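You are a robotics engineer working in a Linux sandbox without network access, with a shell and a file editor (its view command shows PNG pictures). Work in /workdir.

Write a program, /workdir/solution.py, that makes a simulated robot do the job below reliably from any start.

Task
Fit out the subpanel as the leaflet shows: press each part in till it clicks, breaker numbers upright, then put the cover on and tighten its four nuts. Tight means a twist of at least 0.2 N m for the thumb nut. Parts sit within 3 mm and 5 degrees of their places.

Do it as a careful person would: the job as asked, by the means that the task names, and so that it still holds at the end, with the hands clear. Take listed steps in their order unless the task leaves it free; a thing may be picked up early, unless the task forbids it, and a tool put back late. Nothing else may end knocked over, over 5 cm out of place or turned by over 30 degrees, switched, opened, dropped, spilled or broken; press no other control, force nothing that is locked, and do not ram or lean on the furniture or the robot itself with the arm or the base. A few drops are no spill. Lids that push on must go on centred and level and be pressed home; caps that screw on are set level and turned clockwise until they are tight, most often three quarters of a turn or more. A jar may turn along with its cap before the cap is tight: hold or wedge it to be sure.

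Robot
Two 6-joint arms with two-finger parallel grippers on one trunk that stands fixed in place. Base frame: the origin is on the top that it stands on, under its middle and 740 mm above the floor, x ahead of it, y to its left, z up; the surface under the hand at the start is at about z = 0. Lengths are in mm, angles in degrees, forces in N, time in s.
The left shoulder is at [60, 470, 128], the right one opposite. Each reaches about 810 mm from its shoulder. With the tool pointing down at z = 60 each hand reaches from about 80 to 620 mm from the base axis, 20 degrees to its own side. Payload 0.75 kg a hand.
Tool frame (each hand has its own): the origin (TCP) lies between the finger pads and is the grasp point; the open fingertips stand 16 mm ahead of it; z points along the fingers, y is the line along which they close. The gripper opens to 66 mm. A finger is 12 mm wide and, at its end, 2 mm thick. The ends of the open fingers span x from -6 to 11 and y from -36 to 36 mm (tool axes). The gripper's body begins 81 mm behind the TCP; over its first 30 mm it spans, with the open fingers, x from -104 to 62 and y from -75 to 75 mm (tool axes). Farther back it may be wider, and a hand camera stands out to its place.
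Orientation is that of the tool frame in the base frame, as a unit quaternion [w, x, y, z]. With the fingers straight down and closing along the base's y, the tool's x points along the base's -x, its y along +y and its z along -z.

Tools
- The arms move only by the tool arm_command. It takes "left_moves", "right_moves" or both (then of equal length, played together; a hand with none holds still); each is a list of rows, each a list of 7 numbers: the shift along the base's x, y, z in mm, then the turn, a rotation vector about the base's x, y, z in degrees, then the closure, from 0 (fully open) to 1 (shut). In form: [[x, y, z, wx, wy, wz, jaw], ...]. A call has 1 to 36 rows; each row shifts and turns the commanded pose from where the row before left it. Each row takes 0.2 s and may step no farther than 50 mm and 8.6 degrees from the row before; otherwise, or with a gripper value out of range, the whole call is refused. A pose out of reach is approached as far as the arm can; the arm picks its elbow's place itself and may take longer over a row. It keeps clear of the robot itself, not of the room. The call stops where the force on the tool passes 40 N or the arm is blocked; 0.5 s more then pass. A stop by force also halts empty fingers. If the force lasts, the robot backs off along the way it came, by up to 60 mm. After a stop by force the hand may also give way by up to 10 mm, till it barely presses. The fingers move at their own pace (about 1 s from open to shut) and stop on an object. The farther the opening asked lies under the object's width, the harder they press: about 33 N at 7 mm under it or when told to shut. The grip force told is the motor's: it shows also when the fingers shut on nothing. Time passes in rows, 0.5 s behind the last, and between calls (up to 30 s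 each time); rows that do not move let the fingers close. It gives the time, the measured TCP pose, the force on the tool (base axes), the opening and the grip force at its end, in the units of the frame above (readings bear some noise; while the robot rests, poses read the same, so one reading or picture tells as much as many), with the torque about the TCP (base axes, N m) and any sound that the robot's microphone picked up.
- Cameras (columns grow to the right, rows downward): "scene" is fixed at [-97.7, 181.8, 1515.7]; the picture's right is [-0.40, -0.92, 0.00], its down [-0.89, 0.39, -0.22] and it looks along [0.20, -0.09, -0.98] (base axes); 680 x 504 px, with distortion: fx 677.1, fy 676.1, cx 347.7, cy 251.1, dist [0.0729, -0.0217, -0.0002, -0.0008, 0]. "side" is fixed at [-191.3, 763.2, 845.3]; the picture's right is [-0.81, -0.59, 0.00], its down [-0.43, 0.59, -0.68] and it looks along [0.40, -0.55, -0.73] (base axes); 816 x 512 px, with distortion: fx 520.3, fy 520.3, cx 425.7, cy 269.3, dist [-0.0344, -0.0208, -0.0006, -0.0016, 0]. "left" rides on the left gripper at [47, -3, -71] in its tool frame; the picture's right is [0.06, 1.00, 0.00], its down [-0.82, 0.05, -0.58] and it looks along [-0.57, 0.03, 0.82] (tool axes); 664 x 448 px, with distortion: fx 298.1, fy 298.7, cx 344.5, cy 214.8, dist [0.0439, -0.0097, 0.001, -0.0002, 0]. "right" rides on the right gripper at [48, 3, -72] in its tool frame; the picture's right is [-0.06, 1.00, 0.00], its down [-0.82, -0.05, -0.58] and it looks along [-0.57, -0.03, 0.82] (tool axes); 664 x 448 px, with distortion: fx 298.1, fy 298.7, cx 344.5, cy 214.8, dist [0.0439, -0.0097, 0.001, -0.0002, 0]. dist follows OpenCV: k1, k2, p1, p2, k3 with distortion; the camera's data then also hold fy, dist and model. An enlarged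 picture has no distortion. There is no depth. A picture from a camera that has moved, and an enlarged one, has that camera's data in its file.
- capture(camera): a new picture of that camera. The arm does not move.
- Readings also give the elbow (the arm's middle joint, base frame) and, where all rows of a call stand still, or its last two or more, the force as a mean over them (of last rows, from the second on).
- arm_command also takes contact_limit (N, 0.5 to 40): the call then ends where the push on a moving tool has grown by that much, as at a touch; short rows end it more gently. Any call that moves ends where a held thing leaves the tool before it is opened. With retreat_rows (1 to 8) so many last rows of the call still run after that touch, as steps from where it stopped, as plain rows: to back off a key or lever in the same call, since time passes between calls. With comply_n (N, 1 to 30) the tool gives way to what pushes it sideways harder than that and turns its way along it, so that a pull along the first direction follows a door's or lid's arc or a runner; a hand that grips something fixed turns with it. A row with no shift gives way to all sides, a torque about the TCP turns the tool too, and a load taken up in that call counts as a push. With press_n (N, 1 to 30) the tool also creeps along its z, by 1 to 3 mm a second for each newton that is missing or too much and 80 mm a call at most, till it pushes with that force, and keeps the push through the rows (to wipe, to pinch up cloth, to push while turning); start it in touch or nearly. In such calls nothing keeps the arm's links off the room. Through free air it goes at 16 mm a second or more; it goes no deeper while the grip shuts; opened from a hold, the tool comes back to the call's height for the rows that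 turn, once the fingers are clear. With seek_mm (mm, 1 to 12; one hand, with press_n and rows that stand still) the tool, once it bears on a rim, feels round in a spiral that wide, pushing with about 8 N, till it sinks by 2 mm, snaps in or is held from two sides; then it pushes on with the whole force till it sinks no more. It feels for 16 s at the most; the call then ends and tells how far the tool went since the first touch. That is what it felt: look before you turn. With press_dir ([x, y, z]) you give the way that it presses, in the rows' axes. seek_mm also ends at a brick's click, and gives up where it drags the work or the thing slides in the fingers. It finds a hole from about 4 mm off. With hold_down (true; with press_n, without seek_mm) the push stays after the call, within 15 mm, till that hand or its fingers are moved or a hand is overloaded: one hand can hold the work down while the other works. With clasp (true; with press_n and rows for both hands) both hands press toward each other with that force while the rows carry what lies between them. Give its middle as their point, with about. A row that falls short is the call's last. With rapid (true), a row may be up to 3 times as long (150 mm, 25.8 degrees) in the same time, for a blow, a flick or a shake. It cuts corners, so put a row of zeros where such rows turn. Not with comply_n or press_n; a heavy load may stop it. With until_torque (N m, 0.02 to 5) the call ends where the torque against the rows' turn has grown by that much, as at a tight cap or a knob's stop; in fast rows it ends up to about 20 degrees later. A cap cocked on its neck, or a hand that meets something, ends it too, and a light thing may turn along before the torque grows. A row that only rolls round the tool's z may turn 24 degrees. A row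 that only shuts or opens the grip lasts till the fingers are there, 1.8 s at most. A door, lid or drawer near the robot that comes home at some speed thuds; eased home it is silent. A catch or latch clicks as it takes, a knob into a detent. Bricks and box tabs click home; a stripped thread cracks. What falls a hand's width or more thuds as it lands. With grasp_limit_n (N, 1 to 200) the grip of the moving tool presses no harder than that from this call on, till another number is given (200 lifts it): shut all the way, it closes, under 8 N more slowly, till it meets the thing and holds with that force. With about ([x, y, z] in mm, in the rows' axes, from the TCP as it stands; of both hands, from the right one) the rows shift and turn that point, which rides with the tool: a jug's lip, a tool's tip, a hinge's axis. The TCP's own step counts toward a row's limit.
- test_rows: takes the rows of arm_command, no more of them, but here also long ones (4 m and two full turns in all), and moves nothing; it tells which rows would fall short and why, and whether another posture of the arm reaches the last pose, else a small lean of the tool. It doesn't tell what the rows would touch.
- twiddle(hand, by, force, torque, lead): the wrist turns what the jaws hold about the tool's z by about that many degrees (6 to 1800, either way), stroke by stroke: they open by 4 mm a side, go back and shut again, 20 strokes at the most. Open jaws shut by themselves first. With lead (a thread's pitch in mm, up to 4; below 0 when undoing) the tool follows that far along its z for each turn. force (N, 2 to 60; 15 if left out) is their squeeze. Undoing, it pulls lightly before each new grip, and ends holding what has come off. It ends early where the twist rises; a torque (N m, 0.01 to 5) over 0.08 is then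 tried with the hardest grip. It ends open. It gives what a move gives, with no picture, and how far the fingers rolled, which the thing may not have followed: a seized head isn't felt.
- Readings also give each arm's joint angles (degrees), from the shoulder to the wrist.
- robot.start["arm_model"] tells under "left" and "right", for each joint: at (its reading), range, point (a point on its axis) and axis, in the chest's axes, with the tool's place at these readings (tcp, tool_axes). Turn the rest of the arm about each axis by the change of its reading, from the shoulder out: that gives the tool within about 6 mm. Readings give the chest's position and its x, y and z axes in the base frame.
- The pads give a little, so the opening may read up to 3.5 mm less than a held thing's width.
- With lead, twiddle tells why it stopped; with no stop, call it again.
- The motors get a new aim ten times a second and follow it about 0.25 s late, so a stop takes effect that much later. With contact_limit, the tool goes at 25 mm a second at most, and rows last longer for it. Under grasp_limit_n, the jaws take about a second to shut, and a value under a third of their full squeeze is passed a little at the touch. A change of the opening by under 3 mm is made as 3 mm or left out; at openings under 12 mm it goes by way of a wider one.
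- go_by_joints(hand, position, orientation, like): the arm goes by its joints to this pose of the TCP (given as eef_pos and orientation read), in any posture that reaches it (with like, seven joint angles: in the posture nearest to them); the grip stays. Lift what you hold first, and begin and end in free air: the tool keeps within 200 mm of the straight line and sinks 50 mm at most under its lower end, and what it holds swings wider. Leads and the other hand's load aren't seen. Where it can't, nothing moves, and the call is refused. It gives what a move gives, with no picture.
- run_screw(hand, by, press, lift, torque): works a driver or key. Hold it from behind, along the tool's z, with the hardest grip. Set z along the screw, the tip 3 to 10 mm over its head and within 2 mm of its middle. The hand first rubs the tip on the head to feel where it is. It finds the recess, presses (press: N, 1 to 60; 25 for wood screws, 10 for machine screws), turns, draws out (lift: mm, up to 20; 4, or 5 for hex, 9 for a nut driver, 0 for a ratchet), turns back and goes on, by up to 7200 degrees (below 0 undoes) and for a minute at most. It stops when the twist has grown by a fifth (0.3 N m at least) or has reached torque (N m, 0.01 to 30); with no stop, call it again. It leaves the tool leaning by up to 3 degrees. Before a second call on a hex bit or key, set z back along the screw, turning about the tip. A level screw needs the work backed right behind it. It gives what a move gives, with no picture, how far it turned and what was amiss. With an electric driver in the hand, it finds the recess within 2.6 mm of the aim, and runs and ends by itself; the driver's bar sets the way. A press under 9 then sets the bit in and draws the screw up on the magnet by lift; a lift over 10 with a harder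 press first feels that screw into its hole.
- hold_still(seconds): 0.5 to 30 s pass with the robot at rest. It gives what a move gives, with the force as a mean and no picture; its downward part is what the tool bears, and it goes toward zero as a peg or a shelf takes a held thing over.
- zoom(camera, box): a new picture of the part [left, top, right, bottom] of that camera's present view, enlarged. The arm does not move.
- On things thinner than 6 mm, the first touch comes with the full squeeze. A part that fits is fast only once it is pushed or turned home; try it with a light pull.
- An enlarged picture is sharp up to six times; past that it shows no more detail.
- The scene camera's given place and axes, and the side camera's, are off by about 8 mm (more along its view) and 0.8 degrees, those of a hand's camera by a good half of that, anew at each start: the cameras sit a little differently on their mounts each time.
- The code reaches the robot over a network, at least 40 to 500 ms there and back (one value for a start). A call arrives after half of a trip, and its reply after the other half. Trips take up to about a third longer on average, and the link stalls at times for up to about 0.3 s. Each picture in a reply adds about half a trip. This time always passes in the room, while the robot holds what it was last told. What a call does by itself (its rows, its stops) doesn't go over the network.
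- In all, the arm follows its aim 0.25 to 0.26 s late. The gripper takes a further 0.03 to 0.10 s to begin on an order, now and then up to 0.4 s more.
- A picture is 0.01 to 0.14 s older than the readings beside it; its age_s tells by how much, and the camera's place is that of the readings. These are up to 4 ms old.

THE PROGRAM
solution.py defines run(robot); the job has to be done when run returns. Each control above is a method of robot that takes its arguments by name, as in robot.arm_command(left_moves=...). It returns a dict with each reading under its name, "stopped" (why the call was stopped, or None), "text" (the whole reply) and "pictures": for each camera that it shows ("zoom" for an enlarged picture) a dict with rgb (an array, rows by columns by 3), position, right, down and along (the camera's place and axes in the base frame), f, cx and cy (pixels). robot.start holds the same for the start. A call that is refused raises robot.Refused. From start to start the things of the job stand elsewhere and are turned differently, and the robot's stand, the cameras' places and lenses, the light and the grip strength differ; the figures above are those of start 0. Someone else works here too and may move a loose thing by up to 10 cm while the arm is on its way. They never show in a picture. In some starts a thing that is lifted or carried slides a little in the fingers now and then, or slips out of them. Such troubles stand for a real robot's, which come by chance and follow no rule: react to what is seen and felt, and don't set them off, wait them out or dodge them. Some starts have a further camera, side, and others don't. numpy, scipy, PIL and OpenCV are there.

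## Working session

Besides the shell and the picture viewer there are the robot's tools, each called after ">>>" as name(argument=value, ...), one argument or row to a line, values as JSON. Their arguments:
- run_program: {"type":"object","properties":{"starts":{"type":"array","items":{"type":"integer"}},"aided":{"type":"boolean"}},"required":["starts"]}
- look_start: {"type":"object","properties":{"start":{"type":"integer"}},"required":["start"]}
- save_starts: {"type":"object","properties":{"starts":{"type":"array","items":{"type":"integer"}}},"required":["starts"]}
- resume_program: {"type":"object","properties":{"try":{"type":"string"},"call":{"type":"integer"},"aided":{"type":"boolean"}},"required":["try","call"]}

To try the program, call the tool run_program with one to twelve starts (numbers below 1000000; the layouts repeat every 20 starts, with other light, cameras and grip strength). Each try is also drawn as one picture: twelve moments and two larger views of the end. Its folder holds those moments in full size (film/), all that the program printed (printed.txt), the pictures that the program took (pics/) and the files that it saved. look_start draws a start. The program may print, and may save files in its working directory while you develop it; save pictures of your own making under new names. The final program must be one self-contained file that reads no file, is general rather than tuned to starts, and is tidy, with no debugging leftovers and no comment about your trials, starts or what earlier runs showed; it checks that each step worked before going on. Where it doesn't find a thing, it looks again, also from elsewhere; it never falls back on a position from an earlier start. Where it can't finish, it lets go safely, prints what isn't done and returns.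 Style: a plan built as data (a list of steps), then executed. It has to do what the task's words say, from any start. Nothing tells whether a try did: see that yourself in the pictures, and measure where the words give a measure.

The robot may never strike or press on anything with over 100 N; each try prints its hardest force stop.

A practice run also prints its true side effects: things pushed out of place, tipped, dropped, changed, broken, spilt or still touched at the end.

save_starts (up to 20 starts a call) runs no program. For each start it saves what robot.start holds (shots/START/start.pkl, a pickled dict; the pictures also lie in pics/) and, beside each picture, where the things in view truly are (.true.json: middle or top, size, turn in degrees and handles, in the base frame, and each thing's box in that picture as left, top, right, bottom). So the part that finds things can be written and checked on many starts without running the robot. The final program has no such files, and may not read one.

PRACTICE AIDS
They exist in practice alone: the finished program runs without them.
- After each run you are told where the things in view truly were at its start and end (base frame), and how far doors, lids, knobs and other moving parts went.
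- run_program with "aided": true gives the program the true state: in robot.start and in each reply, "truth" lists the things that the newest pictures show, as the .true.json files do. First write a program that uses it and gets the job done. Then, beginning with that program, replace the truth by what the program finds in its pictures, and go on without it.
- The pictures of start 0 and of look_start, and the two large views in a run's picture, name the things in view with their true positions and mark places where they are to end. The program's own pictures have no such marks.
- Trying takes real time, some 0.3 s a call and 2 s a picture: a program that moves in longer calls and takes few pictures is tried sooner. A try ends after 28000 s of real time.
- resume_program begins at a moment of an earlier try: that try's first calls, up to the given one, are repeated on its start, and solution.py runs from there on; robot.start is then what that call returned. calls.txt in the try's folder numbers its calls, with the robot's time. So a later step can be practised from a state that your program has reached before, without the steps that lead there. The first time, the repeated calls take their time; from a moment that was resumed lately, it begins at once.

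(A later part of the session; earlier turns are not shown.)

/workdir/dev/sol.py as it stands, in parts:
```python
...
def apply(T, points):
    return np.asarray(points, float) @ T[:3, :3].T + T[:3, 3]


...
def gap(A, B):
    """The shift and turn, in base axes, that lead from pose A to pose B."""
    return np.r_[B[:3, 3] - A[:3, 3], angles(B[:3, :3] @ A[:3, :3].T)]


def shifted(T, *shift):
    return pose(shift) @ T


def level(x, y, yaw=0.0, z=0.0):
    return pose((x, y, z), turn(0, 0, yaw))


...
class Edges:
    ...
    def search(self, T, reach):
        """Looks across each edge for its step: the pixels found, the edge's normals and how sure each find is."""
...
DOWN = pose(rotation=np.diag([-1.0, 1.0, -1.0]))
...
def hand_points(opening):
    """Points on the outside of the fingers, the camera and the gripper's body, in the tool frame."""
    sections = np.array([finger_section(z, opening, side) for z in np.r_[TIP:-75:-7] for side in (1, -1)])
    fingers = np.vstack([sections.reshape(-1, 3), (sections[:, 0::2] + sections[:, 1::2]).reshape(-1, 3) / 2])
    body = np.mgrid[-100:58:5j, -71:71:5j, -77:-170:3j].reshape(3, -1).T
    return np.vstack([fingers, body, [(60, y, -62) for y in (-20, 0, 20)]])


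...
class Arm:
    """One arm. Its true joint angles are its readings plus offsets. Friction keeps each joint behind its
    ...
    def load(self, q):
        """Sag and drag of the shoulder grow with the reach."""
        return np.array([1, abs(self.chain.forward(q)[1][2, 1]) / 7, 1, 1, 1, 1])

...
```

```bash
cd /workdir && for s in 10 12 13 14; do echo "== $s"; grep -E "DROP|lost|lead|inspect|found|righting|FAILED|GAVE|put |gripped" runs/027_start$s/log.txt | cut -c1-210 | head -70; done
```

```text
== 10
#59 gripped bushing 30.8 [ 0.38  0.54 -0.08  0.18  0.12  0.08]
#64 put [152.45   4.64   1.35   0.18   0.02 -15.1 ] 1.31 [-0.1 -2.7 10.4]
#73 gripped bushing 30.0 [ 0.22  0.65 -0.15 -0.18 -0.13 -0.28]
#74 DROP bushing in [-97.02  55.    99.52]
#75 FAILED bushing 1 dropped on purpose
#94 lost ['bushing']
#94 lead bushing 0.6 [163.15 -51.96   7.32]
#100 inspect bushing [(0.5, 1), (0.52, 1), (0.43, 2), (0.4, 2), (0.23, 1), (0.28, 1), (0.27, 1), (0.26, 1), (0.31, 0), (0.48, 2), (0.36, 0)]
#100 found [163.41 -53.08  13.83] [ 0.05 -0.89  0.46] [0.7  0.36 0.61] False
#100 righting bushing left [(np.float64(7.6), 1, 32, array([164., -57.,  27.]), array([-0.  , -0.3 , -0.95])), (np.float64(0.0), 1, 32, array([132.,  68.,  27.]), array([-0.03,  0.06, -1.  ]))]
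#107 gripped bushing 28.8 [ 0.69 -0.76  0.53  0.23 -0.14  0.09]
#112 put [123.36  84.94  13.27  88.15 -11.36  60.48] -1.63 [ 0.7 -1.   5.3]
#115 inspect bushing []
#115 FAILED bushing 1 the bushing is not where it was put
#134 lost ['bushing']
#134 lead bushing 0.67 [128.69  74.26   7.29]
#134 inspect bushing []
#134 inspect bushing []
#136 inspect bushing [(0.34, 0), (0.36, 0)]
#142 lead bushing 1.9 [157.31 105.38 272.4 ]
#142 inspect bushing []
#142 lead bushing 1.9 [187.53 208.57 265.39]
#148 inspect bushing [(0.0, 2), (0.0, 2), (0.0, 2), (0.0, 0), (0.0, 1), (0.0, 1), (0.03, 1), (0.03, 0), (0.0, 0), (0.02, 1), (0.04, 1), (0.02, 0)]
#152 lead bushing 1.94 [192.08  44.55 264.2 ]
#158 inspect bushing [(0.01, 0), (0.01, 0), (0.03, 2), (0.01, 0), (0.02, 2), (0.01, 2), (0.01, 1), (0.01, 1), (0.0, 1), (0.01, 2), (0.03, 1), (0.01, 0)]
#158 lead bushing 1.35 [ 66.34   2.92 199.9 ]
#158 inspect bushing []
#164 lead bushing 2.01 [328.23 210.97 267.34]
#170 inspect bushing [(0.01, 0), (0.01, 2), (0.03, 2), (0.01, 2), (0.01, 0), (0.03, 2), (0.06, 1), (0.01, 1), (0.0, 1), (0.09, 1), (0.06, 1), (0.02, 1)]
#170 lead bushing 1.87 [338.28 105.35 272.66]
#176 inspect bushing [(0.06, 0), (0.02, 2), (0.03, 0), (0.02, 2), (0.02, 0), (0.02, 0), (0.02, 0), (0.06, 2), (0.07, 2), (0.02, 2), (0.04, 1), (0.05, 1)]
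#182 lead bushing 2.05 [338.24  50.59 268.12]
#188 inspect bushing [(0.02, 2), (0.02, 2), (0.02, 0), (0.02, 0), (0.45, 1), (0.41, 1), (0.04, 1), (0.05, 1), (0.02, 1), (0.04, 1), (0.06, 1), (0.12, 1)]
#188 found [283.72  98.4   24.78] [0.99 0.   0.15] [ 0.04  0.96 -0.28] False
#188 righting bushing left [(np.float64(9.2), 1, 22, array([282.,  94.,  35.]), array([ 0.15,  0.06, -0.99])), (np.float64(1.7), 1, 22, array([128., 131.,  25.]), array([-0.  , -0.34, -0.94]))]
#194 gripped bushing 5.6 [ 1.05  9.36  1.24 -0.42 -0.82 -0.56]
#194 FAILED bushing 1 the fingers missed the bushing
#213 lost ['bushing']
#213 lead bushing 0.67 [128.69  74.26   7.29]
#213 inspect bushing []
#219 inspect bushing [(0.26, 1)]
#221 inspect bushing [(0.38, 0), (0.39, 0)]
#227 lead bushing 2.01 [328.33 210.32 266.44]
#233 inspect bushing [(0.01, 0), (0.03, 2), (0.01, 0), (0.01, 0), (0.03, 2), (0.03, 2), (0.01, 2), (0.06, 1), (0.06, 1), (0.14, 1), (0.04, 1), (0.21, 2)]
#233 lead bushing 1.87 [339.95 107.01 271.87]
#239 inspect bushing [(0.02, 0), (0.02, 2), (0.02, 2), (0.03, 0), (0.03, 0), (0.02, 0), (0.02, 2), (0.02, 2), (0.03, 2), (0.03, 2), (0.02, 2), (0.04, 0)]
#245 lead bushing 2.06 [339.4   49.91 268.76]
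#251 inspect bushing [(0.02, 2), (0.02, 0), (0.02, 2), (0.01, 1), (0.02, 1), (0.03, 1), (0.03, 2), (0.06, 1), (0.02, 1), (0.02, 1), (0.02, 1), (0.14, 1)]
#251 lead bushing 1.98 [323.06 -44.94 274.9 ]
#258 inspect bushing [(0.07, 0), (0.06, 0), (0.09, 2), (0.09, 2), (0.08, 2), (0.04, 0), (0.37, 1), (0.1, 1), (0.11, 1), (0.06, 1), (0.19, 1), (0.15, 1)]
#265 lead bushing 1.91 [157.51 106.58 271.33]
#265 inspect bushing []
#265 lead bushing 1.89 [188.11 207.42 265.52]
#271 inspect bushing [(0.0, 0), (0.0, 2), (0.0, 0), (0.0, 2), (0.0, 2), (0.01, 1), (0.0, 1), (0.0, 1), (0.0, 1), (0.0, 2), (0.02, 0), (0.01, 2)]
#275 lead bushing 1.93 [193.16  44.74 265.43]
#281 inspect bushing [(0.02, 0), (0.04, 2), (0.01, 0), (0.02, 0), (0.01, 2), (0.03, 2), (0.03, 2), (0.01, 1), (0.02, 1), (0.02, 1), (0.02, 0), (0.01, 2)]
#281 lead bushing 1.35 [ 66.29   1.78 199.6 ]
#281 inspect bushing []
#287 lead bushing 1.25 [443.3  135.6  262.58]
#293 inspect bushing [(0.09, 2), (0.12, 0), (0.12, 1), (0.1, 0), (0.09, 0), (0.11, 0), (0.14, 2), (0.15, 1), (0.21, 1), (0.16, 1), (0.14, 0), (0.12, 2)]
#293 lead bushing 1.24 [477.72 206.78 269.75]
#299 inspect bushing [(0.02, 2), (0.0, 1), (0.03, 0), (0.01, 0), (0.13, 1), (0.08, 0), (0.17, 1), (0.08, 1), (0.04, 1), (0.02, 2), (0.03, 2), (0.03, 1)]
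#305 lead bushing 2.02 [461.32  -8.09 273.93]
#311 inspect bushing [(0.13, 0), (0.12, 0), (0.1, 1), (0.02, 1), (0.11, 0), (0.05, 1), (0.12, 0), (0.18, 1), (0.16, 1), (0.08, 1), (0.06, 2), (0.07, 2)]
#311 lead bushing 1.95 [460.85  80.21 257.71]
#317 inspect bushing [(0.04, 0), (0.03, 0), (0.03, 2), (0.03, 2), (0.02, 2), (0.03, 2), (0.01, 0), (0.02, 0), (0.03, 1), (0.03, 0), (0.02, 0), (0.03, 0)]
#323 lead bushing 1.13 [291.41 287.7  262.29]
#329 inspect bushing [(0.09, 2), (0.04, 0), (0.04, 0), (0.06, 0), (0.08, 1), (0.06, 1), (0.05, 1)]
#329 lead bushing 1.08 [341.94 374.94 272.22]
#335 inspect bushing [(0.11, 2), (0.02, 2), (0.05, 0), (0.24, 1), (0.12, 0), (0.11, 1), (0.13, 1), (0.15, 1), (0.1, 1)]
== 12
#59 gripped bushing 30.7 [ 0.18  0.26  0.78  0.1   0.16 -0.02]
#64 put [152.97   4.42   1.9   -0.11   0.04 -15.08] 1.87 [-0.3 -1.8  5.8]
#75 gripped bushing 30.7 [ 0.47 -0.55  0.35  0.04  0.12 -0.27]
#76 DROP bushing any [-141.63    7.78   99.34]
#77 FAILED bushing 1 dropped on purpose
#95 lost ['bushing']
#95 lead bushing 0.61 [177.97  29.13   6.91]
#101 inspect bushing [(0.77, 0), (0.52, 2), (0.71, 0), (0.73, 0), (0.72, 0), (0.5, 2), (0.45, 2), (0.36, 1), (0.35, 1), (0.4, 2), (0.35, 1)]
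#101 found [177.13  31.86  11.39] [ 0.05 -0.01  1.  ] [ 1.    0.01 -0.05] True
#107 gripped bushing 30.7 [ 0.07  0.94  0.3  -0.26 -0.14 -0.05]
#127 gripped bushing 0.0 [ 0.77  0.55  3.84 -0.06  0.38  0.06]
#127 FAILED bushing 2 the fingers missed the bushing
#145 lost ['bushing']
#145 lead bushing 0.71 [ 495.92 -217.2     6.25]
#151 inspect bushing [(0.88, 0), (0.6, 2), (0.38, 0), (0.19, 1), (0.47, 0), (0.43, 1), (0.49, 1), (0.27, 1), (0.3, 1), (0.29, 1)]
#151 found [ 491.82 -215.02    9.47] [0.01 0.01 1.  ] [-0.68 -0.73  0.01] True
#157 gripped bushing 28.6 [ 0.01  0.12  2.47  0.13  0.39 -0.09]
#158 DROP bushing in [  3.45 -89.86  82.27]
#159 FAILED bushing 2 dropped on purpose
#177 lost ['bushing']
#177 lead bushing 0.49 [445.56 -14.2   20.59]
#183 inspect bushing [(0.42, 1), (0.43, 1), (0.25, 1), (0.35, 1), (0.27, 1), (0.66, 1), (0.22, 1), (0.23, 1), (0.29, 1), (0.2, 1), (0.2, 0), (0.18, 0)]
#183 found [446.09 -10.15  27.88] [-0.21  0.97  0.13] [-0.97 -0.22  0.07] False
#183 righting bushing right [(np.float64(10.0), 1, 22, array([445., -12.,  39.]), array([ 0.4 ,  0.21, -0.89])), (np.float64(0.1), 1, 22, array([ 462., -416.,   27.]), array([ 0.5 ,  0.  , -0.87]))]
#191 gripped bushing 20.8 [ 0.18  0.52  0.36 -0.55  0.46 -0.18]
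#196 put [ 463.42 -425.09   13.8     0.11  127.03  127.34] -2.15 [ 0.5 -0.1  0.6]
#205 inspect bushing [(0.01, 1), (0.01, 1), (0.01, 1), (0.02, 2), (0.01, 0)]
#205 FAILED bushing 2 the bushing is not where it was put
#223 lost ['bushing']
#229 inspect bushing [(0.0, 1)]
#235 lead bushing 1.77 [ 457.36 -449.29  212.96]
#241 inspect bushing [(0.01, 2), (0.02, 0), (0.04, 0), (0.01, 0), (0.02, 0), (0.03, 2), (0.04, 2), (0.01, 0), (0.12, 1), (0.04, 1), (0.02, 0), (0.01, 1)]
#241 lead bushing 1.46 [ 531.12 -461.2   214.07]
#247 inspect bushing [(0.04, 1), (0.02, 2), (0.02, 0), (0.02, 0), (0.01, 0), (0.0, 1), (0.0, 1), (0.02, 1), (0.02, 2), (0.01, 1), (0.0, 1), (0.03, 1)]
#253 lead bushing 1.8 [ 538.79 -330.19  265.77]
#259 inspect bushing [(0.04, 0), (0.04, 2), (0.04, 2), (0.01, 0), (0.03, 2), (0.04, 2), (0.03, 1), (0.04, 1), (0.04, 0), (0.0, 0), (0.02, 1), (0.05, 0)]
#265 lead bushing 1.8 [ 295.43 -446.12  213.22]
#271 inspect bushing [(0.01, 0), (0.03, 0), (0.01, 0), (0.01, 0), (0.01, 1), (0.04, 2), (0.03, 1), (0.0, 1), (0.04, 1), (0.03, 1), (0.02, 1), (0.04, 1)]
#271 lead bushing 1.51 [ 313.22 -522.2   215.09]
#278 inspect bushing [(0.02, 2), (0.01, 0), (0.01, 0), (0.01, 2), (0.02, 1), (0.03, 1), (0.04, 1), (0.04, 1), (0.02, 2), (0.04, 1), (0.02, 1), (0.03, 1)]
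#284 lead bushing 1.82 [ 287.69 -307.78  211.24]
#290 inspect bushing [(0.02, 2), (0.02, 0), (0.07, 0), (0.03, 2), (0.05, 1), (0.04, 1), (0.05, 1), (0.17, 1), (0.01, 1), (0.03, 1), (0.01, 1), (0.06, 1)]
#290 lead bushing 1.66 [ 300.63 -248.9    52.69]
#296 inspect bushing [(0.05, 1), (0.05, 0), (0.13, 0), (0.04, 0), (0.06, 1), (0.06, 1), (0.07, 1), (0.04, 2), (0.04, 1)]
#302 lead bushing 1.7 [ 446.68 -155.87  211.7 ]
#308 inspect bushing [(0.02, 0), (0.03, 1), (0.03, 1), (0.05, 1), (0.02, 1), (0.03, 1), (0.15, 1), (0.04, 1), (0.03, 1), (0.02, 1), (0.02, 0), (0.03, 0)]
#308 lead bushing 1.63 [ 442.1  -136.6   269.16]
#314 inspect bushing [(0.03, 2), (0.01, 1), (0.01, 0), (0.0, 0), (0.04, 1), (0.08, 1), (0.08, 1), (0.01, 1), (0.0, 1), (0.03, 1), (0.01, 2), (0.04, 1)]
#320 lead bushing 2.04 [ 380.2  -146.21  268.32]
#326 inspect bushing [(0.02, 2), (0.04, 0), (0.02, 2), (0.04, 0), (0.04, 0), (0.05, 2), (0.01, 0), (0.04, 2), (0.03, 2), (0.03, 2), (0.06, 1), (0.01, 1)]
#326 lead bushing 1.87 [ 279.58 -166.79  266.21]
#332 inspect bushing [(0.02, 0), (0.03, 2), (0.03, 2), (0.04, 0), (0.03, 2), (0.03, 1), (0.04, 1), (0.01, 1), (0.04, 1), (0.05, 0), (0.06, 1), (0.06, 1)]
#339 lead bushing 1.9 [ 124.18 -500.47  143.63]
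#339 inspect bushing []
#339 lead bushing 1.87 [ 128.99 -487.61  169.81]
#339 inspect bushing []
#345 lead bushing 1.78 [ 125.41 -327.52  212.19]
#345 inspect bushing []
#345 lead bushing 1.76 [ 179.01 -272.23  213.48]
#351 inspect bushing [(0.01, 1), (0.01, 1), (0.03, 1), (0.03, 0), (0.03, 1), (0.05, 1), (0.11, 1), (0.01, 0), (0.0, 0), (0.0, 2), (0.03, 0), (0.01, 2)]
#357 lead bushing 2.05 [ 189.74 -207.84  267.39]
#363 inspect bushing [(0.01, 2), (0.01, 2), (0.05, 0), (0.03, 0), (0.03, 0), (0.0, 2), (0.03, 2), (0.02, 2), (0.01, 2), (0.03, 2), (0.03, 0), (0.08, 1)]
#363 lead bushing 1.96 [ 161.77 -105.49  261.57]
#365 inspect bushing [(0.0, 0), (0.0, 0), (0.13, 1), (0.0, 2), (0.05, 2), (0.02, 2), (0.1, 0), (0.04, 0), (0.0, 1), (0.01, 1), (0.13, 1), (0.01, 1)]
#371 lead bushing 2.09 [463.19 -81.43 249.27]
#377 inspect bushing [(0.03, 0), (0.02, 2), (0.03, 2), (0.02, 0), (0.02, 0), (0.02, 2), (0.03, 0), (0.02, 0), (0.03, 0), (0.03, 2), (0.03, 0), (0.03, 1)]
#377 lead bushing 1.83 [464.04  -0.82 272.25]
#383 inspect bushing [(0.1, 1), (0.15, 1), (0.09, 1), (0.06, 2), (0.14, 1), (0.13, 1), (0.22, 1), (0.13, 0), (0.13, 1), (0.13, 2), (0.09, 2), (0.13, 0)]
#389 lead bushing 2.01 [340.1  -48.05 264.41]
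#395 inspect bushing [(0.11, 2), (0.09, 0), (0.1, 0), (0.14, 1), (0.14, 2), (0.12, 0), (0.12, 2), (0.32, 1), (0.11, 1), (0.31, 1), (0.15, 1), (0.38, 1)]
== 13
#62 gripped bushing 29.7 [ 0.72 -1.14  1.31  0.11  0.41  0.08]
#67 put [139.21   4.07   0.5    0.21   0.2  -75.25] 0.45 [-1.1 -1.9  7. ]
#77 gripped bushing 29.7 [-0.82 -0.37 -1.13 -0.1  -0.05  0.16]
#78 DROP bushing wall [-117.17    3.93   96.75]
#79 FAILED bushing 1 dropped on purpose
#98 lost ['bushing']
#98 lead bushing 0.65 [200.4  106.78   7.04]
#104 inspect bushing [(0.83, 0), (0.61, 0), (0.51, 2), (0.83, 0), (0.82, 0), (0.46, 2), (0.35, 1), (0.36, 2)]
#104 found [197.37 107.98  11.21] [ 0.01 -0.    1.  ] [0.56 0.83 0.  ] True
#110 gripped bushing 28.6 [-0.57 -0.9   1.49  0.7   0.04 -0.28]
#130 gripped bushing 28.6 [ 0.96 -0.21  0.67 -0.38  0.1   0.14]
#135 put [140.85  28.36   1.68   0.44  -0.07  14.82] 1.6 [-0.8 -0.9  6.5]
#145 gripped bushing 30.5 [ 0.49  1.22  0.1   0.04  0.11 -0.02]
#146 DROP bushing any [-159.37  -81.12   77.36]
#147 FAILED bushing 2 dropped on purpose
#166 lost ['bushing']
#166 lead bushing 0.65 [155.01  46.43   7.02]
#170 inspect bushing [(0.56, 2), (0.85, 0), (0.85, 0), (0.84, 0), (0.85, 0), (0.49, 0), (0.84, 0), (0.48, 0), (0.42, 2), (0.33, 1), (0.38, 1), (0.34, 1)]
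#170 found [151.99  49.25  11.58] [0.02 0.01 1.  ] [-0.77  0.64  0.01] True
#175 gripped bushing 30.0 [1.96 0.59 1.45 0.   0.37 0.17]
#193 gripped neutral bar 8.9 [-0.37 -1.12 -0.56  0.02  0.11  0.09]
#198 put [141.63   2.63  -1.04  -0.36  -0.03 -89.89] -1.19 [ 1.  -1.4  6.2]
#209 gripped neutral bar 8.9 [-0.25 -1.52 -0.01  0.47 -0.17  0.14]
#210 DROP neutral bar wall [-116.95  -80.11   99.32]
#211 FAILED neutral bar dropped on purpose
#230 lost ['neutral bar']
#230 lead neutral bar 0.44 [191.08  62.36   7.98]
#236 inspect neutral bar [(0.38, 2), (0.39, 2), (0.55, 2), (0.54, 2), (0.25, 2), (0.26, 1), (0.3, 1), (0.25, 2), (0.55, 0), (0.55, 0), (0.3, 0), (0.34, 2)]
#236 found [189.29  62.92  13.53] [0.03 0.01 1.  ] [ 0.94  0.35 -0.03] True
#244 gripped neutral bar 8.9 [-0.95  0.71  0.78 -0.73 -0.23  0.51]
#266 gripped ground bar 8.9 [0.01 0.56 0.13 0.02 0.15 0.04]
#271 put [153.54   4.02  -0.52   0.04   0.11  -0.29] -0.56 [ 1.7 -2.3  8.5]
#281 gripped ground bar 16.7 [ 1.03 -0.33  2.38 -0.04  0.32 -0.34]
#281 FAILED ground bar the fingers missed the ground bar
#300 lost ['ground bar']
#300 lead ground bar 0.41 [155.98   1.04   7.94]
#304 inspect ground bar [(0.54, 0), (0.54, 0), (0.54, 0), (0.43, 0), (0.32, 1), (0.29, 1), (0.53, 0), (0.54, 0), (0.21, 1), (0.32, 1), (0.25, 0), (0.22, 1)]
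#304 found [154.74   2.26  12.83] [-0.07  0.    1.  ] [-1.   -0.   -0.07] True
#312 gripped ground bar 8.9 [-0.35  0.46 -0.77  0.34  0.11 -0.14]
#313 DROP ground bar wall [-112.92 -130.9   110.25]
#314 FAILED ground bar dropped on purpose
#333 lost ['ground bar']
#333 lead ground bar 0.38 [193.22   7.5    7.91]
#339 inspect ground bar [(0.5, 0), (0.5, 0), (0.5, 0), (0.5, 0), (0.49, 0), (0.49, 0), (0.29, 0), (0.13, 1), (0.31, 1), (0.5, 0), (0.31, 1), (0.31, 1)]
#339 found [191.05   7.79  13.72] [0.02 0.03 1.  ] [-0.71 -0.71  0.03] True
#347 gripped ground bar 8.9 [ 0.2   1.55  1.07 -0.25 -0.23 -0.18]
#365 gripped lug cover 24.0 [ 1.06  0.37  1.44  0.04  0.3  -0.19]
#370 put [140.46   1.41   1.39  -0.45   0.03 -75.1 ] 1.3 [-0.3 -4.3 10.6]
#379 gripped lug cover 23.5 [ 1.06 -0.19 -0.36  0.15 -0.01  0.06]
#380 DROP lug cover wall [-130.49 -112.46  107.11]
#381 FAILED lug cover 1 dropped on purpose
#400 lost ['lug cover']
#400 lead lug cover 1.64 [ 46.8   34.8  407.19]
#400 inspect lug cover []
#406 inspect lug cover [(0.01, 0)]
#407 inspect lug cover []
#411 lead lug cover 0.95 [ 113.89 -101.14    6.53]
#412 inspect lug cover []
#412 lead lug cover 0.85 [193.05  44.27 266.72]
#418 inspect lug cover [(0.0, 0), (0.0, 2), (0.01, 1), (0.0, 1), (0.01, 1), (0.02, 1), (0.09, 1), (0.08, 1), (0.02, 1), (0.02, 1), (0.04, 1), (0.01, 0)]
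#430 lead lug cover 0.77 [339.79  50.46 268.44]
#436 inspect lug cover [(0.0, 0), (0.02, 2), (0.06, 1), (0.2, 1), (0.04, 1), (0.06, 1), (0.12, 1), (0.09, 2), (0.03, 0), (0.07, 0), (0.03, 1), (0.05, 0)]
#442 lead lug cover 0.89 [277.14 169.59 272.76]
#448 inspect lug cover [(0.01, 0), (0.02, 2), (0.01, 0), (0.03, 2), (0.01, 0), (0.02, 1), (0.01, 1), (0.01, 1), (0.0, 1), (0.02, 1), (0.02, 1), (0.0, 1)]
#448 lead lug cover 0.82 [281.56 141.47 266.46]
#454 inspect lug cover [(0.01, 0), (0.02, 0), (0.01, 2), (0.02, 0), (0.01, 0), (0.05, 2), (0.05, 2), (0.06, 1), (0.05, 1), (0.0, 1), (0.01, 1), (0.0, 0)]
#461 lead lug cover 0.69 [ 191.   -205.27  257.5 ]
#467 inspect lug cover [(0.0, 0), (0.0, 2), (0.0, 2), (0.0, 2), (0.0, 1), (0.0, 1), (0.0, 1), (0.0, 1), (0.0, 1), (0.0, 1), (0.0, 0), (0.0, 1)]
#467 lead lug cover 0.52 [ 158.16 -110.1   258.58]
#469 inspect lug cover [(0.53, 0), (0.08, 0), (0.09, 2), (0.1, 0), (0.62, 0), (0.26, 2), (0.29, 2), (0.79, 1), (0.05, 1), (0.31, 1), (0.0, 1), (0.33, 1)]
== 14
#58 gripped bushing 30.8 [-1.47  1.04 -0.94  0.13 -0.05 -0.04]
#63 put [127.86  -8.57   0.86  -0.05   0.03 -89.99] 0.83 [ 0.2 -1.6  7. ]
#73 gripped bushing 30.8 [-0.96 -1.74 -0.67  0.01 -0.03  0.25]
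#74 DROP bushing in [-101.69   18.49  100.76]
#75 FAILED bushing 1 dropped on purpose
#93 lost ['bushing']
#93 lead bushing 0.58 [ 22.95 105.96   6.7 ]
#93 inspect bushing []
#99 inspect bushing [(0.12, 0)]
#99 inspect bushing []
#105 lead bushing 1.54 [159.75 109.85 271.72]
#105 inspect bushing []
#105 lead bushing 1.46 [188.22 208.98 271.59]
#111 inspect bushing [(0.18, 1), (0.17, 1), (0.1, 1), (0.1, 0), (0.09, 1), (0.07, 2), (0.05, 1), (0.11, 2), (0.07, 0), (0.1, 2), (0.11, 0), (0.1, 0)]
#117 lead bushing 1.76 [337.46 104.76 268.57]
#123 inspect bushing [(0.16, 1), (0.13, 1), (0.11, 1), (0.15, 1), (0.08, 0), (0.13, 2), (0.16, 2), (0.09, 2), (0.15, 1), (0.11, 0), (0.13, 1)]
#123 lead bushing 1.68 [357.35 207.48 267.5 ]
#129 inspect bushing [(0.14, 1), (0.09, 0), (0.17, 0), (0.17, 0), (0.15, 0), (0.14, 0), (0.25, 1), (0.14, 2), (0.09, 0), (0.16, 1), (0.19, 0), (0.13, 2)]
#134 lead bushing 1.65 [191.48 -45.68 262.47]
#140 inspect bushing [(0.07, 2), (0.06, 0), (0.06, 0), (0.07, 2), (0.06, 2), (0.09, 1), (0.11, 1), (0.1, 0), (0.14, 1), (0.07, 1), (0.06, 1), (0.09, 1)]
#140 lead bushing 1.28 [ 65.37   6.41 177.62]
#140 inspect bushing []
#147 lead bushing 1.28 [198.67 364.4  268.94]
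#151 inspect bushing [(0.1, 0), (0.1, 2), (0.08, 2), (0.07, 0), (0.08, 2), (0.08, 2), (0.07, 2), (0.08, 0), (0.07, 0), (0.17, 1), (0.11, 0), (0.17, 1)]
#151 lead bushing 1.17 [118.06 300.27 270.71]
#158 inspect bushing [(0.0, 2), (0.0, 0), (0.0, 2), (0.0, 2), (0.0, 2), (0.0, 0), (0.05, 2), (0.06, 0), (0.0, 1), (0.0, 1), (0.08, 2), (0.0, 1)]
#165 lead bushing 1.56 [339.37 -49.46 257.39]
#171 inspect bushing [(0.39, 1), (0.11, 2), (0.12, 2), (0.08, 0), (0.14, 1), (0.13, 0), (0.14, 2), (0.12, 0), (0.16, 1), (0.09, 0), (0.27, 1), (0.3, 1)]
#171 lead bushing 1.47 [ 59.26  31.75 139.33]
#172 inspect bushing []
#178 lead bushing 1.47 [340.81 374.29 266.31]
#184 inspect bushing [(0.05, 2), (0.07, 0), (0.05, 2), (0.04, 0), (0.04, 1), (0.05, 1)]
#184 lead bushing 1.2 [309.31 370.27 273.73]
#190 inspect bushing [(0.09, 2), (0.07, 0), (0.02, 0), (0.0, 2), (0.09, 2), (0.05, 0), (0.04, 0), (0.03, 2), (0.09, 2), (0.03, 1), (0.07, 1), (0.1, 1)]
#196 lead bushing 1.61 [502.72 115.61 269.5 ]
#202 inspect bushing [(0.1, 2), (0.36, 2), (0.18, 0), (0.29, 1), (0.26, 0), (0.19, 1), (0.15, 1), (0.16, 1), (0.07, 1), (0.11, 1), (0.08, 0), (0.12, 1)]
#202 lead bushing 1.24 [470.46 214.05 269.12]
#208 inspect bushing [(0.02, 0), (0.04, 1), (0.01, 0), (0.02, 2), (0.03, 1), (0.02, 2), (0.02, 0), (0.01, 0), (0.02, 1), (0.01, 0), (0.02, 1), (0.01, 1)]
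#215 lead bushing 1.33 [ 186.99 -207.06  261.38]
#221 inspect bushing [(0.05, 2), (0.03, 2), (0.02, 0), (0.02, 2), (0.03, 0), (0.0, 1), (0.12, 1), (0.01, 1), (0.03, 1), (0.05, 1), (0.02, 1), (0.13, 0)]
#221 lead bushing 1.32 [ 28.47 -60.79 180.22]
#221 inspect bushing []
#227 lead bushing 1.27 [461.2  -78.99 242.57]
#233 inspect bushing [(0.1, 1), (0.01, 0), (0.1, 1), (0.04, 2), (0.01, 0), (0.03, 0), (0.08, 1), (0.01, 1), (0.01, 1), (0.01, 1), (0.01, 1)]
#233 lead bushing 0.72 [496.35 -25.03 267.18]
#239 inspect bushing [(0.11, 1), (0.1, 1), (0.4, 1), (0.04, 1), (0.11, 1), (0.07, 1), (0.03, 1), (0.05, 1), (0.06, 1), (0.07, 0), (0.04, 0), (0.06, 0)]
#245 lead bushing 1.53 [ 67.36   5.03 141.6 ]
#246 inspect bushing []
#246 lead bushing 1.36 [ 36.47 -56.66 139.22]
#246 inspect bushing []
#252 lead bushing 1.88 [129.9  444.98 267.82]
#252 inspect bushing []
#252 lead bushing 1.81 [214.23 514.39 270.38]
#256 inspect bushing [(0.04, 2), (0.04, 0), (0.05, 2), (0.06, 0), (0.05, 2), (0.03, 0), (0.09, 1), (0.06, 1), (0.24, 1), (0.1, 1)]
#263 lead bushing 1.7 [542.87 328.85 274.14]
#269 inspect bushing [(0.02, 0), (0.02, 0), (0.02, 2), (0.03, 1), (0.02, 1), (0.02, 1), (0.03, 0), (0.09, 1), (0.04, 1), (0.03, 2), (0.06, 2), (0.04, 1)]
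#269 lead bushing 1.66 [440.11 296.42 268.14]
#275 inspect bushing [(0.02, 2), (0.06, 2), (0.05, 0), (0.07, 0), (0.02, 0), (0.07, 0), (0.07, 2), (0.02, 0), (0.06, 1), (0.03, 1), (0.04, 1), (0.04, 1)]
#281 lead bushing 1.72 [375.91 512.16 270.67]
#287 inspect bushing [(0.11, 2), (0.1, 2), (0.11, 0), (0.14, 2), (0.08, 0), (0.09, 0), (0.0, 1), (0.02, 1), (0.03, 1), (0.4, 1), (0.05, 1)]
#287 found [328.13 487.42  11.39] [-0.95  0.1   0.31] [ 0.05 -0.89  0.45] False
#287 righting bushing left [(np.float64(12.6), 1, 32, array([323., 488.,  24.]), array([ 0.37, -0.01, -0.93])), (np.float64(0.2), 0, 32, array([469., 312.,  22.]), array([-0.35, -0.6 , -0.72]))]
#289 FAILED bushing 1 the bushing is not where it was
#307 lost ['bushing']
#307 lead bushing 0.58 [ 22.95 105.96   6.7 ]
#307 inspect bushing []
#313 inspect bushing [(0.4, 1)]
#313 inspect bushing []
#319 lead bushing 1.76 [375.64 512.46 272.16]
#325 inspect bushing [(0.03, 2), (0.08, 2), (0.1, 2), (0.1, 0), (0.09, 2), (0.03, 0), (0.01, 0), (0.0, 1), (0.01, 1), (0.0, 1), (0.13, 1)]
```

View /workdir/start0/pics/000_side.png

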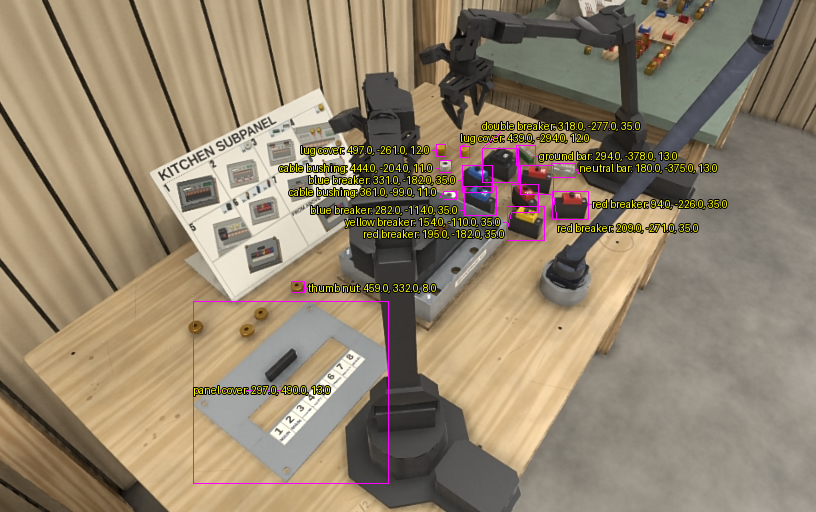

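```bash
cd /workdir && ls runs/027_start14/ | head -30; ls runs/027_start14/pics | head -20; ls runs/027_start14/film; du -sh runs
```

```text
calls.txt
ck_1111.pkl
ck_292.pkl
ck_412.pkl
ck_53.pkl
ck_78.pkl
ck_785.pkl
ck_823.pkl
ck_859.pkl
ck_988.pkl
film
film.png
insp_0093.png
insp_0099.png
insp_0105.png
insp_0111.png
insp_0123.png
insp_0129.png
insp_0140.png
insp_0151.png
insp_0158.png
insp_0171.png
insp_0172.png
insp_0184.png
insp_0190.png
insp_0202.png
insp_0208.png
insp_0221.png
insp_0233.png
insp_0239.png
000_left.json
000_left.png
000_right.json
000_right.png
000_scene.json
000_scene.png
000_side.json
000_side.png
003_left.json
003_left.png
007_right.json
007_right.png
014_scene.json
014_scene.png
015_zoom.json
015_zoom.png
016_zoom.json
016_zoom.png
017_zoom.json
017_zoom.png
00_0s.png
01_44s.png
02_173s.png
03_310s.png
04_504s.png
05_797s.png
06_1144s.png
07_1423s.png
08_1763s.png
09_2174s.png
10_2756s.png
11_3088s.png
3.6G	runs
```

```bash
cd /workdir && cat dev/crop.py dev/vis.py dev/dbg.py; python dev/crop.py /tmp/a.png 480,100,700,330,3 1 start0/pics/000_side.png; python - <<'E'
import cv2,numpy as np
a=cv2.imread('/workdir/runs/027_start14/pics/014_scene.png'); print(a.shape)
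b=cv2.imread('/tmp/a.png'); a=cv2.resize(a,None,fx=b.shape[0]/a.shape[0],fy=b.shape[0]/a.shape[0]); cv2.imwrite('/tmp/a.png',np.hstack([b,a]))
E
```

```text
import sys,cv2,numpy as np
out=sys.argv[1]; x0,y0,x1,y1,s=map(int,sys.argv[2].split(',')); cols=int(sys.argv[3])
ims=[cv2.resize(cv2.imread(f)[y0:y1,x0:x1],None,fx=s,fy=s,interpolation=cv2.INTER_CUBIC) for f in sys.argv[4:]]
for im,f in zip(ims,sys.argv[4:]): cv2.putText(im,f.split('/')[-1],(4,14),0,0.45,(0,255,0),1)
while len(ims)%cols: ims.append(ims[0]*0)
cv2.imwrite(out,np.vstack([np.hstack(ims[i:i+cols]) for i in range(0,len(ims),cols)]))
import numpy as np, cv2, json, glob
def load(path):
    p=json.load(open(path.replace('.png','.json')))
    p={k:(np.array(v) if isinstance(v,list) else v) for k,v in p.items()}
    p['rgb']=cv2.imread(path)[:,:,::-1].copy(); return p
def camR(p):
    M=np.array([p['right'],p['down'],p['along']]); u,_,v=np.linalg.svd(M); return u@v
def proj(p,X):
    c=(np.asarray(X,float)-p['position'])@camR(p).T
    x=c[...,0]/c[...,2]; y=c[...,1]/c[...,2]
    if 'dist' in p:
        k1,k2,p1,p2,k3=p['dist']; r2=x*x+y*y; g=1+k1*r2+k2*r2*r2
        x,y=x*g+2*p1*x*y+p2*(r2+2*x*x),y*g+p1*(r2+2*y*y)+2*p2*x*y
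    return np.stack([p['f']*x+p['cx'],p.get('fy',p['f'])*y+p['cy']],-1)
def ortho(pics,z,x0,x1,y0,y1,s):
    xs=np.arange(x1,x0,-1/s); ys=np.arange(y1,y0,-1/s)
    X=np.stack(np.broadcast_arrays(xs[:,None],ys[None,:],z),-1)
    out=np.zeros(X.shape,np.uint8)
    for p in pics:
        uv=proj(p,X).astype(np.float32); h,w=p['rgb'].shape[:2]
        ok=(uv[...,0]>=0)&(uv[...,0]<=w-1)&(uv[...,1]>=0)&(uv[...,1]<=h-1)
        im=cv2.remap(p['rgb'],uv[...,0],uv[...,1],cv2.INTER_LINEAR); out[ok]=im[ok]
    return out
def survey(i):
    d=glob.glob(f'/workdir/runs/00[45]_start{i}')[0]
    return [load(f) for f in sorted(glob.glob(d+'/pics/*.png')) if '/000_' not in f], json.load(open(d+'/truth.json'))
def save(f,rgb): cv2.imwrite(f,rgb[:,:,::-1])
def grid(ims,n):
    H=max(i.shape[0] for i in ims);W=max(i.shape[1] for i in ims)
    ims=[cv2.copyMakeBorder(i,0,H-i.shape[0],0,W-i.shape[1],0) for i in ims]
    while len(ims)%n: ims.append(np.zeros_like(ims[0]))
    return np.vstack([np.hstack(ims[k:k+n]) for k in range(0,len(ims),n)])
from sol import *
def overlay(pic,items,s=1,im=None,others=()):
    im=cv2.resize(pic.rgb,None,fx=s,fy=s,interpolation=cv2.INTER_CUBIC) if im is None else im
    for k,(shape,T) in enumerate(items):
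        e=Edges(pic,shape,T,[o for j,o in enumerate(items) if j!=k]+list(others))
        if len(e.points)<2: continue
        g,n,sure=e.search(T,2); px,_=e.at(T)
        for p,q,w in zip(px,g,sure):
            ok=w>.3 and np.linalg.norm(p-q)<1.2
            cv2.circle(im,tuple(np.round(((p+.5)*s-.5)*8).astype(int)),7,(0,255,0) if ok else (255,0,255),-1,cv2.LINE_AA,3)
    return im
(504, 680, 3)
```

View /tmp/a.png

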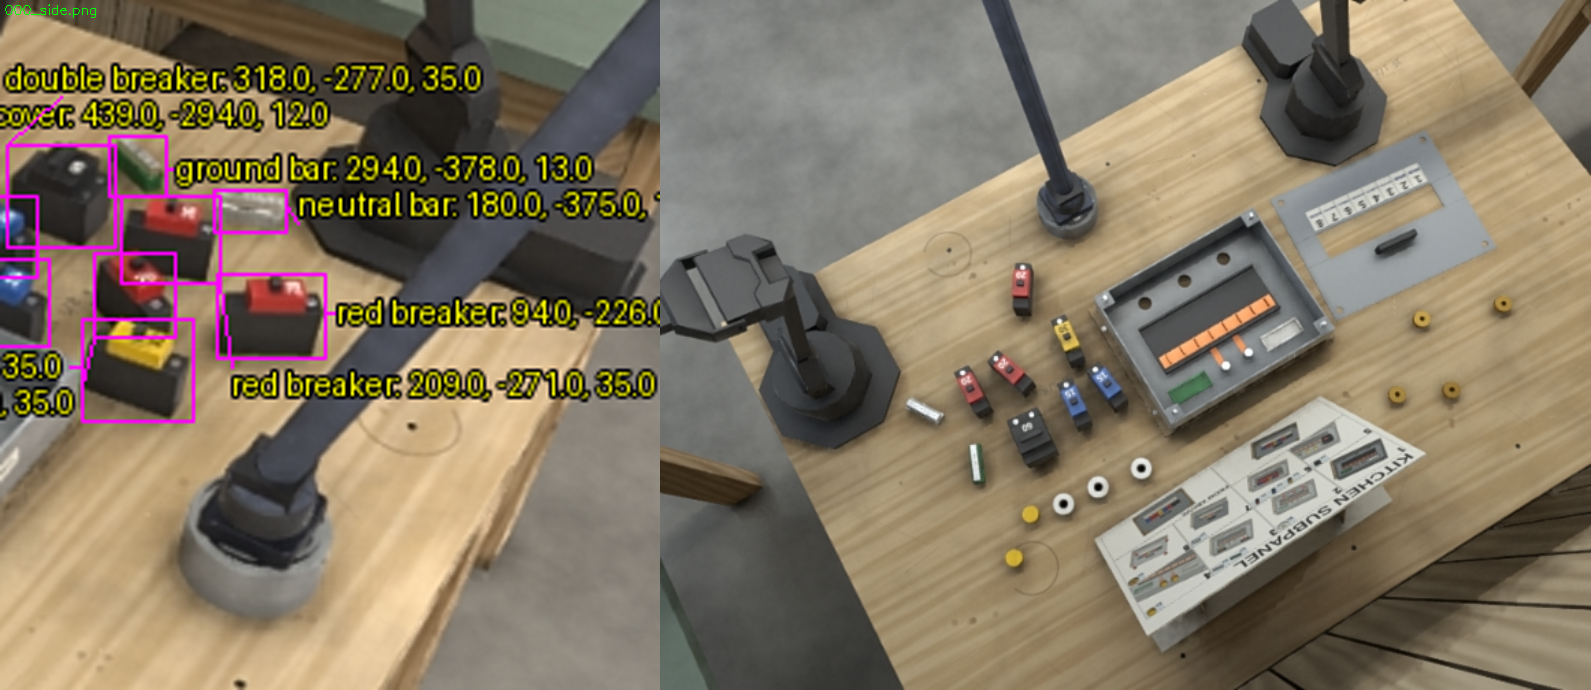

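```bash
cd /workdir && cp solution.py dev/stub_drops.py && cat > solution.py <<'E'
import sys; sys.path.insert(0,'/workdir/dev')
from harness import *
from sol import *
def run(robot):
    arm=Arm(robot,'left'); out=[]
    here=arm.tool; f=open('out.txt','w')
    for ang in (0,45,90):
      for z in (20,60,120,200):
        for yaw in (-150,-90,-45,0,45,90):
            d=np.array([np.cos(np.radians(ang)),np.sin(np.radians(ang))])
            T=level(*(d*200),yaw,z)@DOWN
            up=shifted(here,0,0,0)
            rows=[[*map(float,gap(here,T)),0.3]]+[[*map(float,-5*d),0,0,0,0,0.3]]*35
            try: r=robot.test_rows(left_moves=rows)
            except robot.Refused as e: print('REF',e,file=f); continue
            out.append((ang,z,yaw,r['text']))
    pickle.dump(out,open('out.pkl','wb'))
E
```

```text
(no output)
```

>>> run_program(
  starts=[0],
)

```text
start 0: the program ran to its end; ended at 24 s after 72 calls; force stops 0; side effects: none; picture: runs/028_start0/film.png
truly, at the start (base frame, mm): panel cover middle [297.0, 490.0, 13.0], turned -90.0 degrees; cable bushing middle [503.0, -80.0, 11.0], turned -121.0 degrees; cable bushing middle [361.0, -99.0, 11.0], turned -86.0 degrees; cable bushing middle [444.0, -204.0, 11.0], turned -82.0 degrees; neutral bar middle [180.0, -375.0, 13.0], turned 20.0 degrees; ground bar middle [294.0, -378.0, 13.0], turned -28.0 degrees; lug cover middle [497.0, -261.0, 12.0], turned -84.0 degrees; lug cover middle [439.0, -294.0, 12.0], turned -85.0 degrees; double breaker middle [318.0, -277.0, 35.0], turned -88.0 degrees; red breaker middle [94.0, -226.0, 35.0], turned -56.0 degrees; blue breaker middle [331.0, -182.0, 35.0], turned -100.0 degrees; yellow breaker middle [154.0, -110.0, 35.0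], turned -84.0 degrees; red breaker middle [209.0, -271.0, 35.0], turned -71.0 degrees; red breaker middle [195.0, -182.0, 35.0], turned -119.0 degrees; blue breaker middle [282.0, -114.0, 35.0], turned -90.0 degrees; thumb nut middle [459.0, 332.0, 8.0], turned -85.0 degrees
truly, at the end (base frame, mm): panel cover middle [297.0, 490.0, 13.0], turned -90.0 degrees; cable bushing middle [503.0, -80.0, 11.0], turned -121.0 degrees; cable bushing middle [361.0, -99.0, 11.0], turned -86.0 degrees; cable bushing middle [444.0, -204.0, 11.0], turned -82.0 degrees; neutral bar middle [180.0, -375.0, 13.0], turned 20.0 degrees; ground bar middle [294.0, -378.0, 13.0], turned -28.0 degrees; lug cover middle [497.0, -261.0, 12.0], turned -84.0 degrees; lug cover middle [439.0, -294.0, 12.0], turned -85.0 degrees; double breaker middle [318.0, -277.0, 35.0], turned -88.0 degrees; red breaker middle [94.0, -226.0, 35.0], turned -56.0 degrees; blue breaker middle [331.0, -182.0, 35.0], turned -100.0 degrees; yellow breaker middle [154.0, -110.0, 35.0], turned -84.0 degrees; red breaker middle [209.0, -271.0, 35.0], turned -71.0 degrees; red breaker middle [195.0, -182.0, 35.0], turned -119.0 degrees; blue breaker middle [282.0, -114.0, 35.0], turned -90.0 degrees; thumb nut middle [459.0, 332.0, 8.0], turned -85.0 degrees
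```

```bash
cd /workdir && python - <<'E'
import pickle,re
o=pickle.load(open('runs/028_start0/out.pkl','rb'))
print(o[1][:3],o[1][3][:900]); print(o[20][:3],o[20][3][:900])
E
```

```text
(0, 20, -90) left hand would fall short: row 21, 22, 23, 24, 25, 26, 27, 28, 29, 30, 31, 32, 33, 34, 35, 36 (row 21: the arm would meet the robot's body; short by 3.0 mm and 0.0 degrees; no clear posture reaches the last pose from here)
(0, 200, -45) every row is in reach
```

```bash
cd /workdir && python - <<'E'
import pickle,re,sys
sys.path.insert(0,'dev')
from sol import *
o=pickle.load(open('runs/028_start0/out.pkl','rb'))
for ang,z,yaw,t in o:
    m=re.search(r'\(row (\d+): ([^;]*);',t)
    if m:
        r=200-5*(int(m[1])-1); d=np.array([np.cos(np.radians(ang)),np.sin(np.radians(ang))])
        P=apply(level(*(d*r),yaw,z)@DOWN,hand_points(46)); k=np.linalg.norm(P[:,:2],axis=1).argmin()
        print(ang,z,yaw,'r',r,m[2][-22:],P[k].round())
    else: print(ang,z,yaw,'free')
E
```

```text
0 20 -150 r 75  meet the robot's body [ 5.  0. 97.]
0 20 -90 r 100  meet the robot's body [29. 18. 97.]
0 20 -45 r 90  meet the robot's body [-1. -9. 97.]
0 20 0 r 75  meet the robot's body [15.  0. 82.]
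0 20 45 r 90  meet the robot's body [-1.  9. 97.]
0 20 90 r 100  meet the robot's body [ 29. -18.  97.]
0 60 -150 r 50  meet the robot's body [ 11.  11. 128.]
0 60 -90 r 80  meet the robot's body [  9.  18. 137.]
0 60 -45 r 65  meet the robot's body [  4. -12. 128.]
0 60 0 r 60  meet the robot's body [  0.   0. 122.]
0 60 45 r 65  meet the robot's body [  4.  12. 128.]
0 60 90 r 90 (1 is at the shoulder) [ 19. -18. 137.]
0 120 -150 r 30  meet the robot's body [ -5.  13. 174.]
0 120 -90 r 50  meet the robot's body [ -2.   3. 188.]
0 120 -45 r 35  meet the robot's body [  1.  -4. 160.]
0 120 0 r 40  meet the robot's body [-18.   0. 197.]
0 120 45 r 35  meet the robot's body [  1.   4. 160.]
0 120 90 r 90 (1 is at the shoulder) [ 19. -18. 197.]
0 200 -150 free
0 200 -90 r 25  meet the robot's body [  0.  -1. 184.]
0 200 -45 free
0 200 0 free
0 200 45 free
0 200 90 r 90 (1 is at the shoulder) [ 19. -18. 277.]
45 20 -150 r 115  meet the robot's body [12.  1. 97.]
45 20 -90 r 85  meet the robot's body [-11.  -0.  97.]
45 20 -45 r 95  meet the robot's body [ 4. 30. 97.]
45 20 0 r 90  meet the robot's body [ 6. -7. 97.]
45 20 45 r 80  meet the robot's body [14. 14. 82.]
45 20 90 r 120 (1 is at the shoulder) [14. 27. 97.]
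45 60 -150 r 105  meet the robot's body [  5.  -6. 137.]
45 60 -90 r 65  meet the robot's body [ 10. -15. 137.]
45 60 -45 r 75  meet the robot's body [-10.  16. 137.]
45 60 0 r 65  meet the robot's body [ 11.  -6. 128.]
45 60 45 r 65  meet the robot's body [  4.   4. 122.]
45 60 90 r 120 (1 is at the shoulder) [ 14.  27. 137.]
45 120 -150 r 85  meet the robot's body [ -9. -21. 197.]
45 120 -90 r 55  meet the robot's body [  9.  11. 188.]
45 120 -45 r 60  meet the robot's body [  4.   8. 188.]
45 120 0 r 35  meet the robot's body [  4.  -3. 160.]
45 120 45 r 30  meet the robot's body [  8.   8. 197.]
45 120 90 r 120 (1 is at the shoulder) [ 14.  27. 197.]
45 200 -150 r 60  meet the robot's body [-10.  12. 277.]
45 200 -90 r 35  meet the robot's body [ -4.   1. 254.]
45 200 -45 r 30  meet the robot's body [  1.   3. 240.]
45 200 0 free
45 200 45 free
45 200 90 r 120 (1 is at the shoulder) [ 14.  27. 277.]
90 20 -150 r 100  meet the robot's body [-17.   8.  97.]
90 20 -90 r 125  meet the robot's body [ 0. 25. 97.]
90 20 -45 r 90  meet the robot's body [-7. -3. 97.]
90 20 0 r 100  meet the robot's body [-18.  29.  97.]
90 20 45 r 90  meet the robot's body [ 9. -1. 97.]
90 20 90 r 200 (1 is at the shoulder) [ -0. 140.  82.]
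90 60 -150 r 80  meet the robot's body [ 17.   8. 137.]
90 60 -90 r 120  meet the robot's body [  0.  20. 137.]
90 60 -45 r 80  meet the robot's body [ -7. -13. 137.]
90 60 0 r 90  meet the robot's body [-18.  19. 137.]
90 60 45 r 65  meet the robot's body [ 12.   4. 128.]
90 60 90 r 200 (1 is at the shoulder) [ -0. 140. 122.]
90 120 -150 r 80  meet the robot's body [ 17.   8. 197.]
90 120 -90 r 45  meet the robot's body [  0. -16. 197.]
90 120 -45 r 80  meet the robot's body [ -7. -13. 197.]
90 120 0 r 75  meet the robot's body [-18.   4. 197.]
90 120 45 r 65  meet the robot's body [ 12.   4. 188.]
90 120 90 r 200 (1 is at the shoulder) [ -0. 140. 182.]
90 200 -150 r 90  meet the robot's body [-17.  -2. 277.]
90 200 -90 r 40  meet the robot's body [  0.  19. 277.]
90 200 -45 r 65  meet the robot's body [ 18.  -3. 277.]
90 200 0 r 25  meet the robot's body [  1.   0. 184.]
90 200 45 r 50  meet the robot's body [ -3.   5. 268.]
90 200 90 r 200 (1 is at the shoulder) [ -0. 140. 262.]
```

```bash
cd /workdir && sed -n '/^#183 righting/,/^#223 lost/p' runs/027_start12/log.txt | cut -c1-200; ls runs/027_start12/pics | awk -F_ '$1>=176 && $1<=223' | grep png | tr '\n' ' '; cat dev/pic.py
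```

```text
#183 righting bushing right [(np.float64(10.0), 1, 22, array([445., -12.,  39.]), array([ 0.4 ,  0.21, -0.89])), (np.float64(0.1), 1, 22, array([ 462., -416.,   27.]), array([ 0.5 ,  0.  , -0.87]))]
#185 spot bushing 0.89 0.98 [ 0.41  0.15  0.26 -0.05 -0.01  0.36]
#187 settle right [ 1.28 -0.51  1.65 -0.12 -0.24 -0.24]
#188 settle right [-0.19  2.44 -1.34 -0.09 -0.03  0.19]
#189 settle right [ 1.33  1.81  4.79 -0.29 -0.19 -0.29]
#190 settle right [ 0.96 -0.5   0.86 -0.34 -0.42 -0.54]
#191 gripped bushing 20.8 [ 0.18  0.52  0.36 -0.55  0.46 -0.18]
#192 standing 0.86 [ 0.05  0.   -0.08 -0.    0.    0.  ] [-0.43 -0.53 -0.04 -0.45 -0.03  0.96]
#194 hold bushing 0.74 0.54 [-0.03 -0.29 -0.05 -0.29 -0.04  1.02]
#196 put [ 463.42 -425.09   13.8     0.11  127.03  127.34] -2.15 [ 0.5 -0.1  0.6]
#205 inspect bushing [(0.01, 1), (0.01, 1), (0.01, 1), (0.02, 2), (0.01, 0)]
#205 FAILED bushing 2 the bushing is not where it was put
#208 checkpoint failed
#223 lost ['bushing']
179_right.png 181_right.png 183_right.png 185_right.png 191_right.png 201_scene.png 202_zoom.png 203_zoom.png 204_zoom.png 205_zoom.png 206_zoom.png 207_zoom.png 208_zoom.png 209_zoom.png 214_right.png 216_right.png 218_right.png 220_right.png import glob,os
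def pic(d,n):
    """File of the picture that call n took (pictures are numbered by capture)."""
    calls=[l.split() for l in open(d+'/calls.txt')]
    k=sum(1 for c in calls if c[0].isdigit() and int(c[0])<=n and c[3] in('capture','zoom'))
    fs=sorted([f for f in glob.glob(d+'/pics/*.png') if not os.path.basename(f).startswith('000_')],key=lambda f:int(os.path.basename(f).split('_')[0]))
    total=sum(1 for c in calls if c[0].isdigit() and c[3] in('capture','zoom'))
    return fs[k-1-total]
if __name__=='__main__':
    import sys
    print(*[pic('runs/'+a.split(':')[0],int(a.split(':')[1])) for a in sys.argv[1:]])
```

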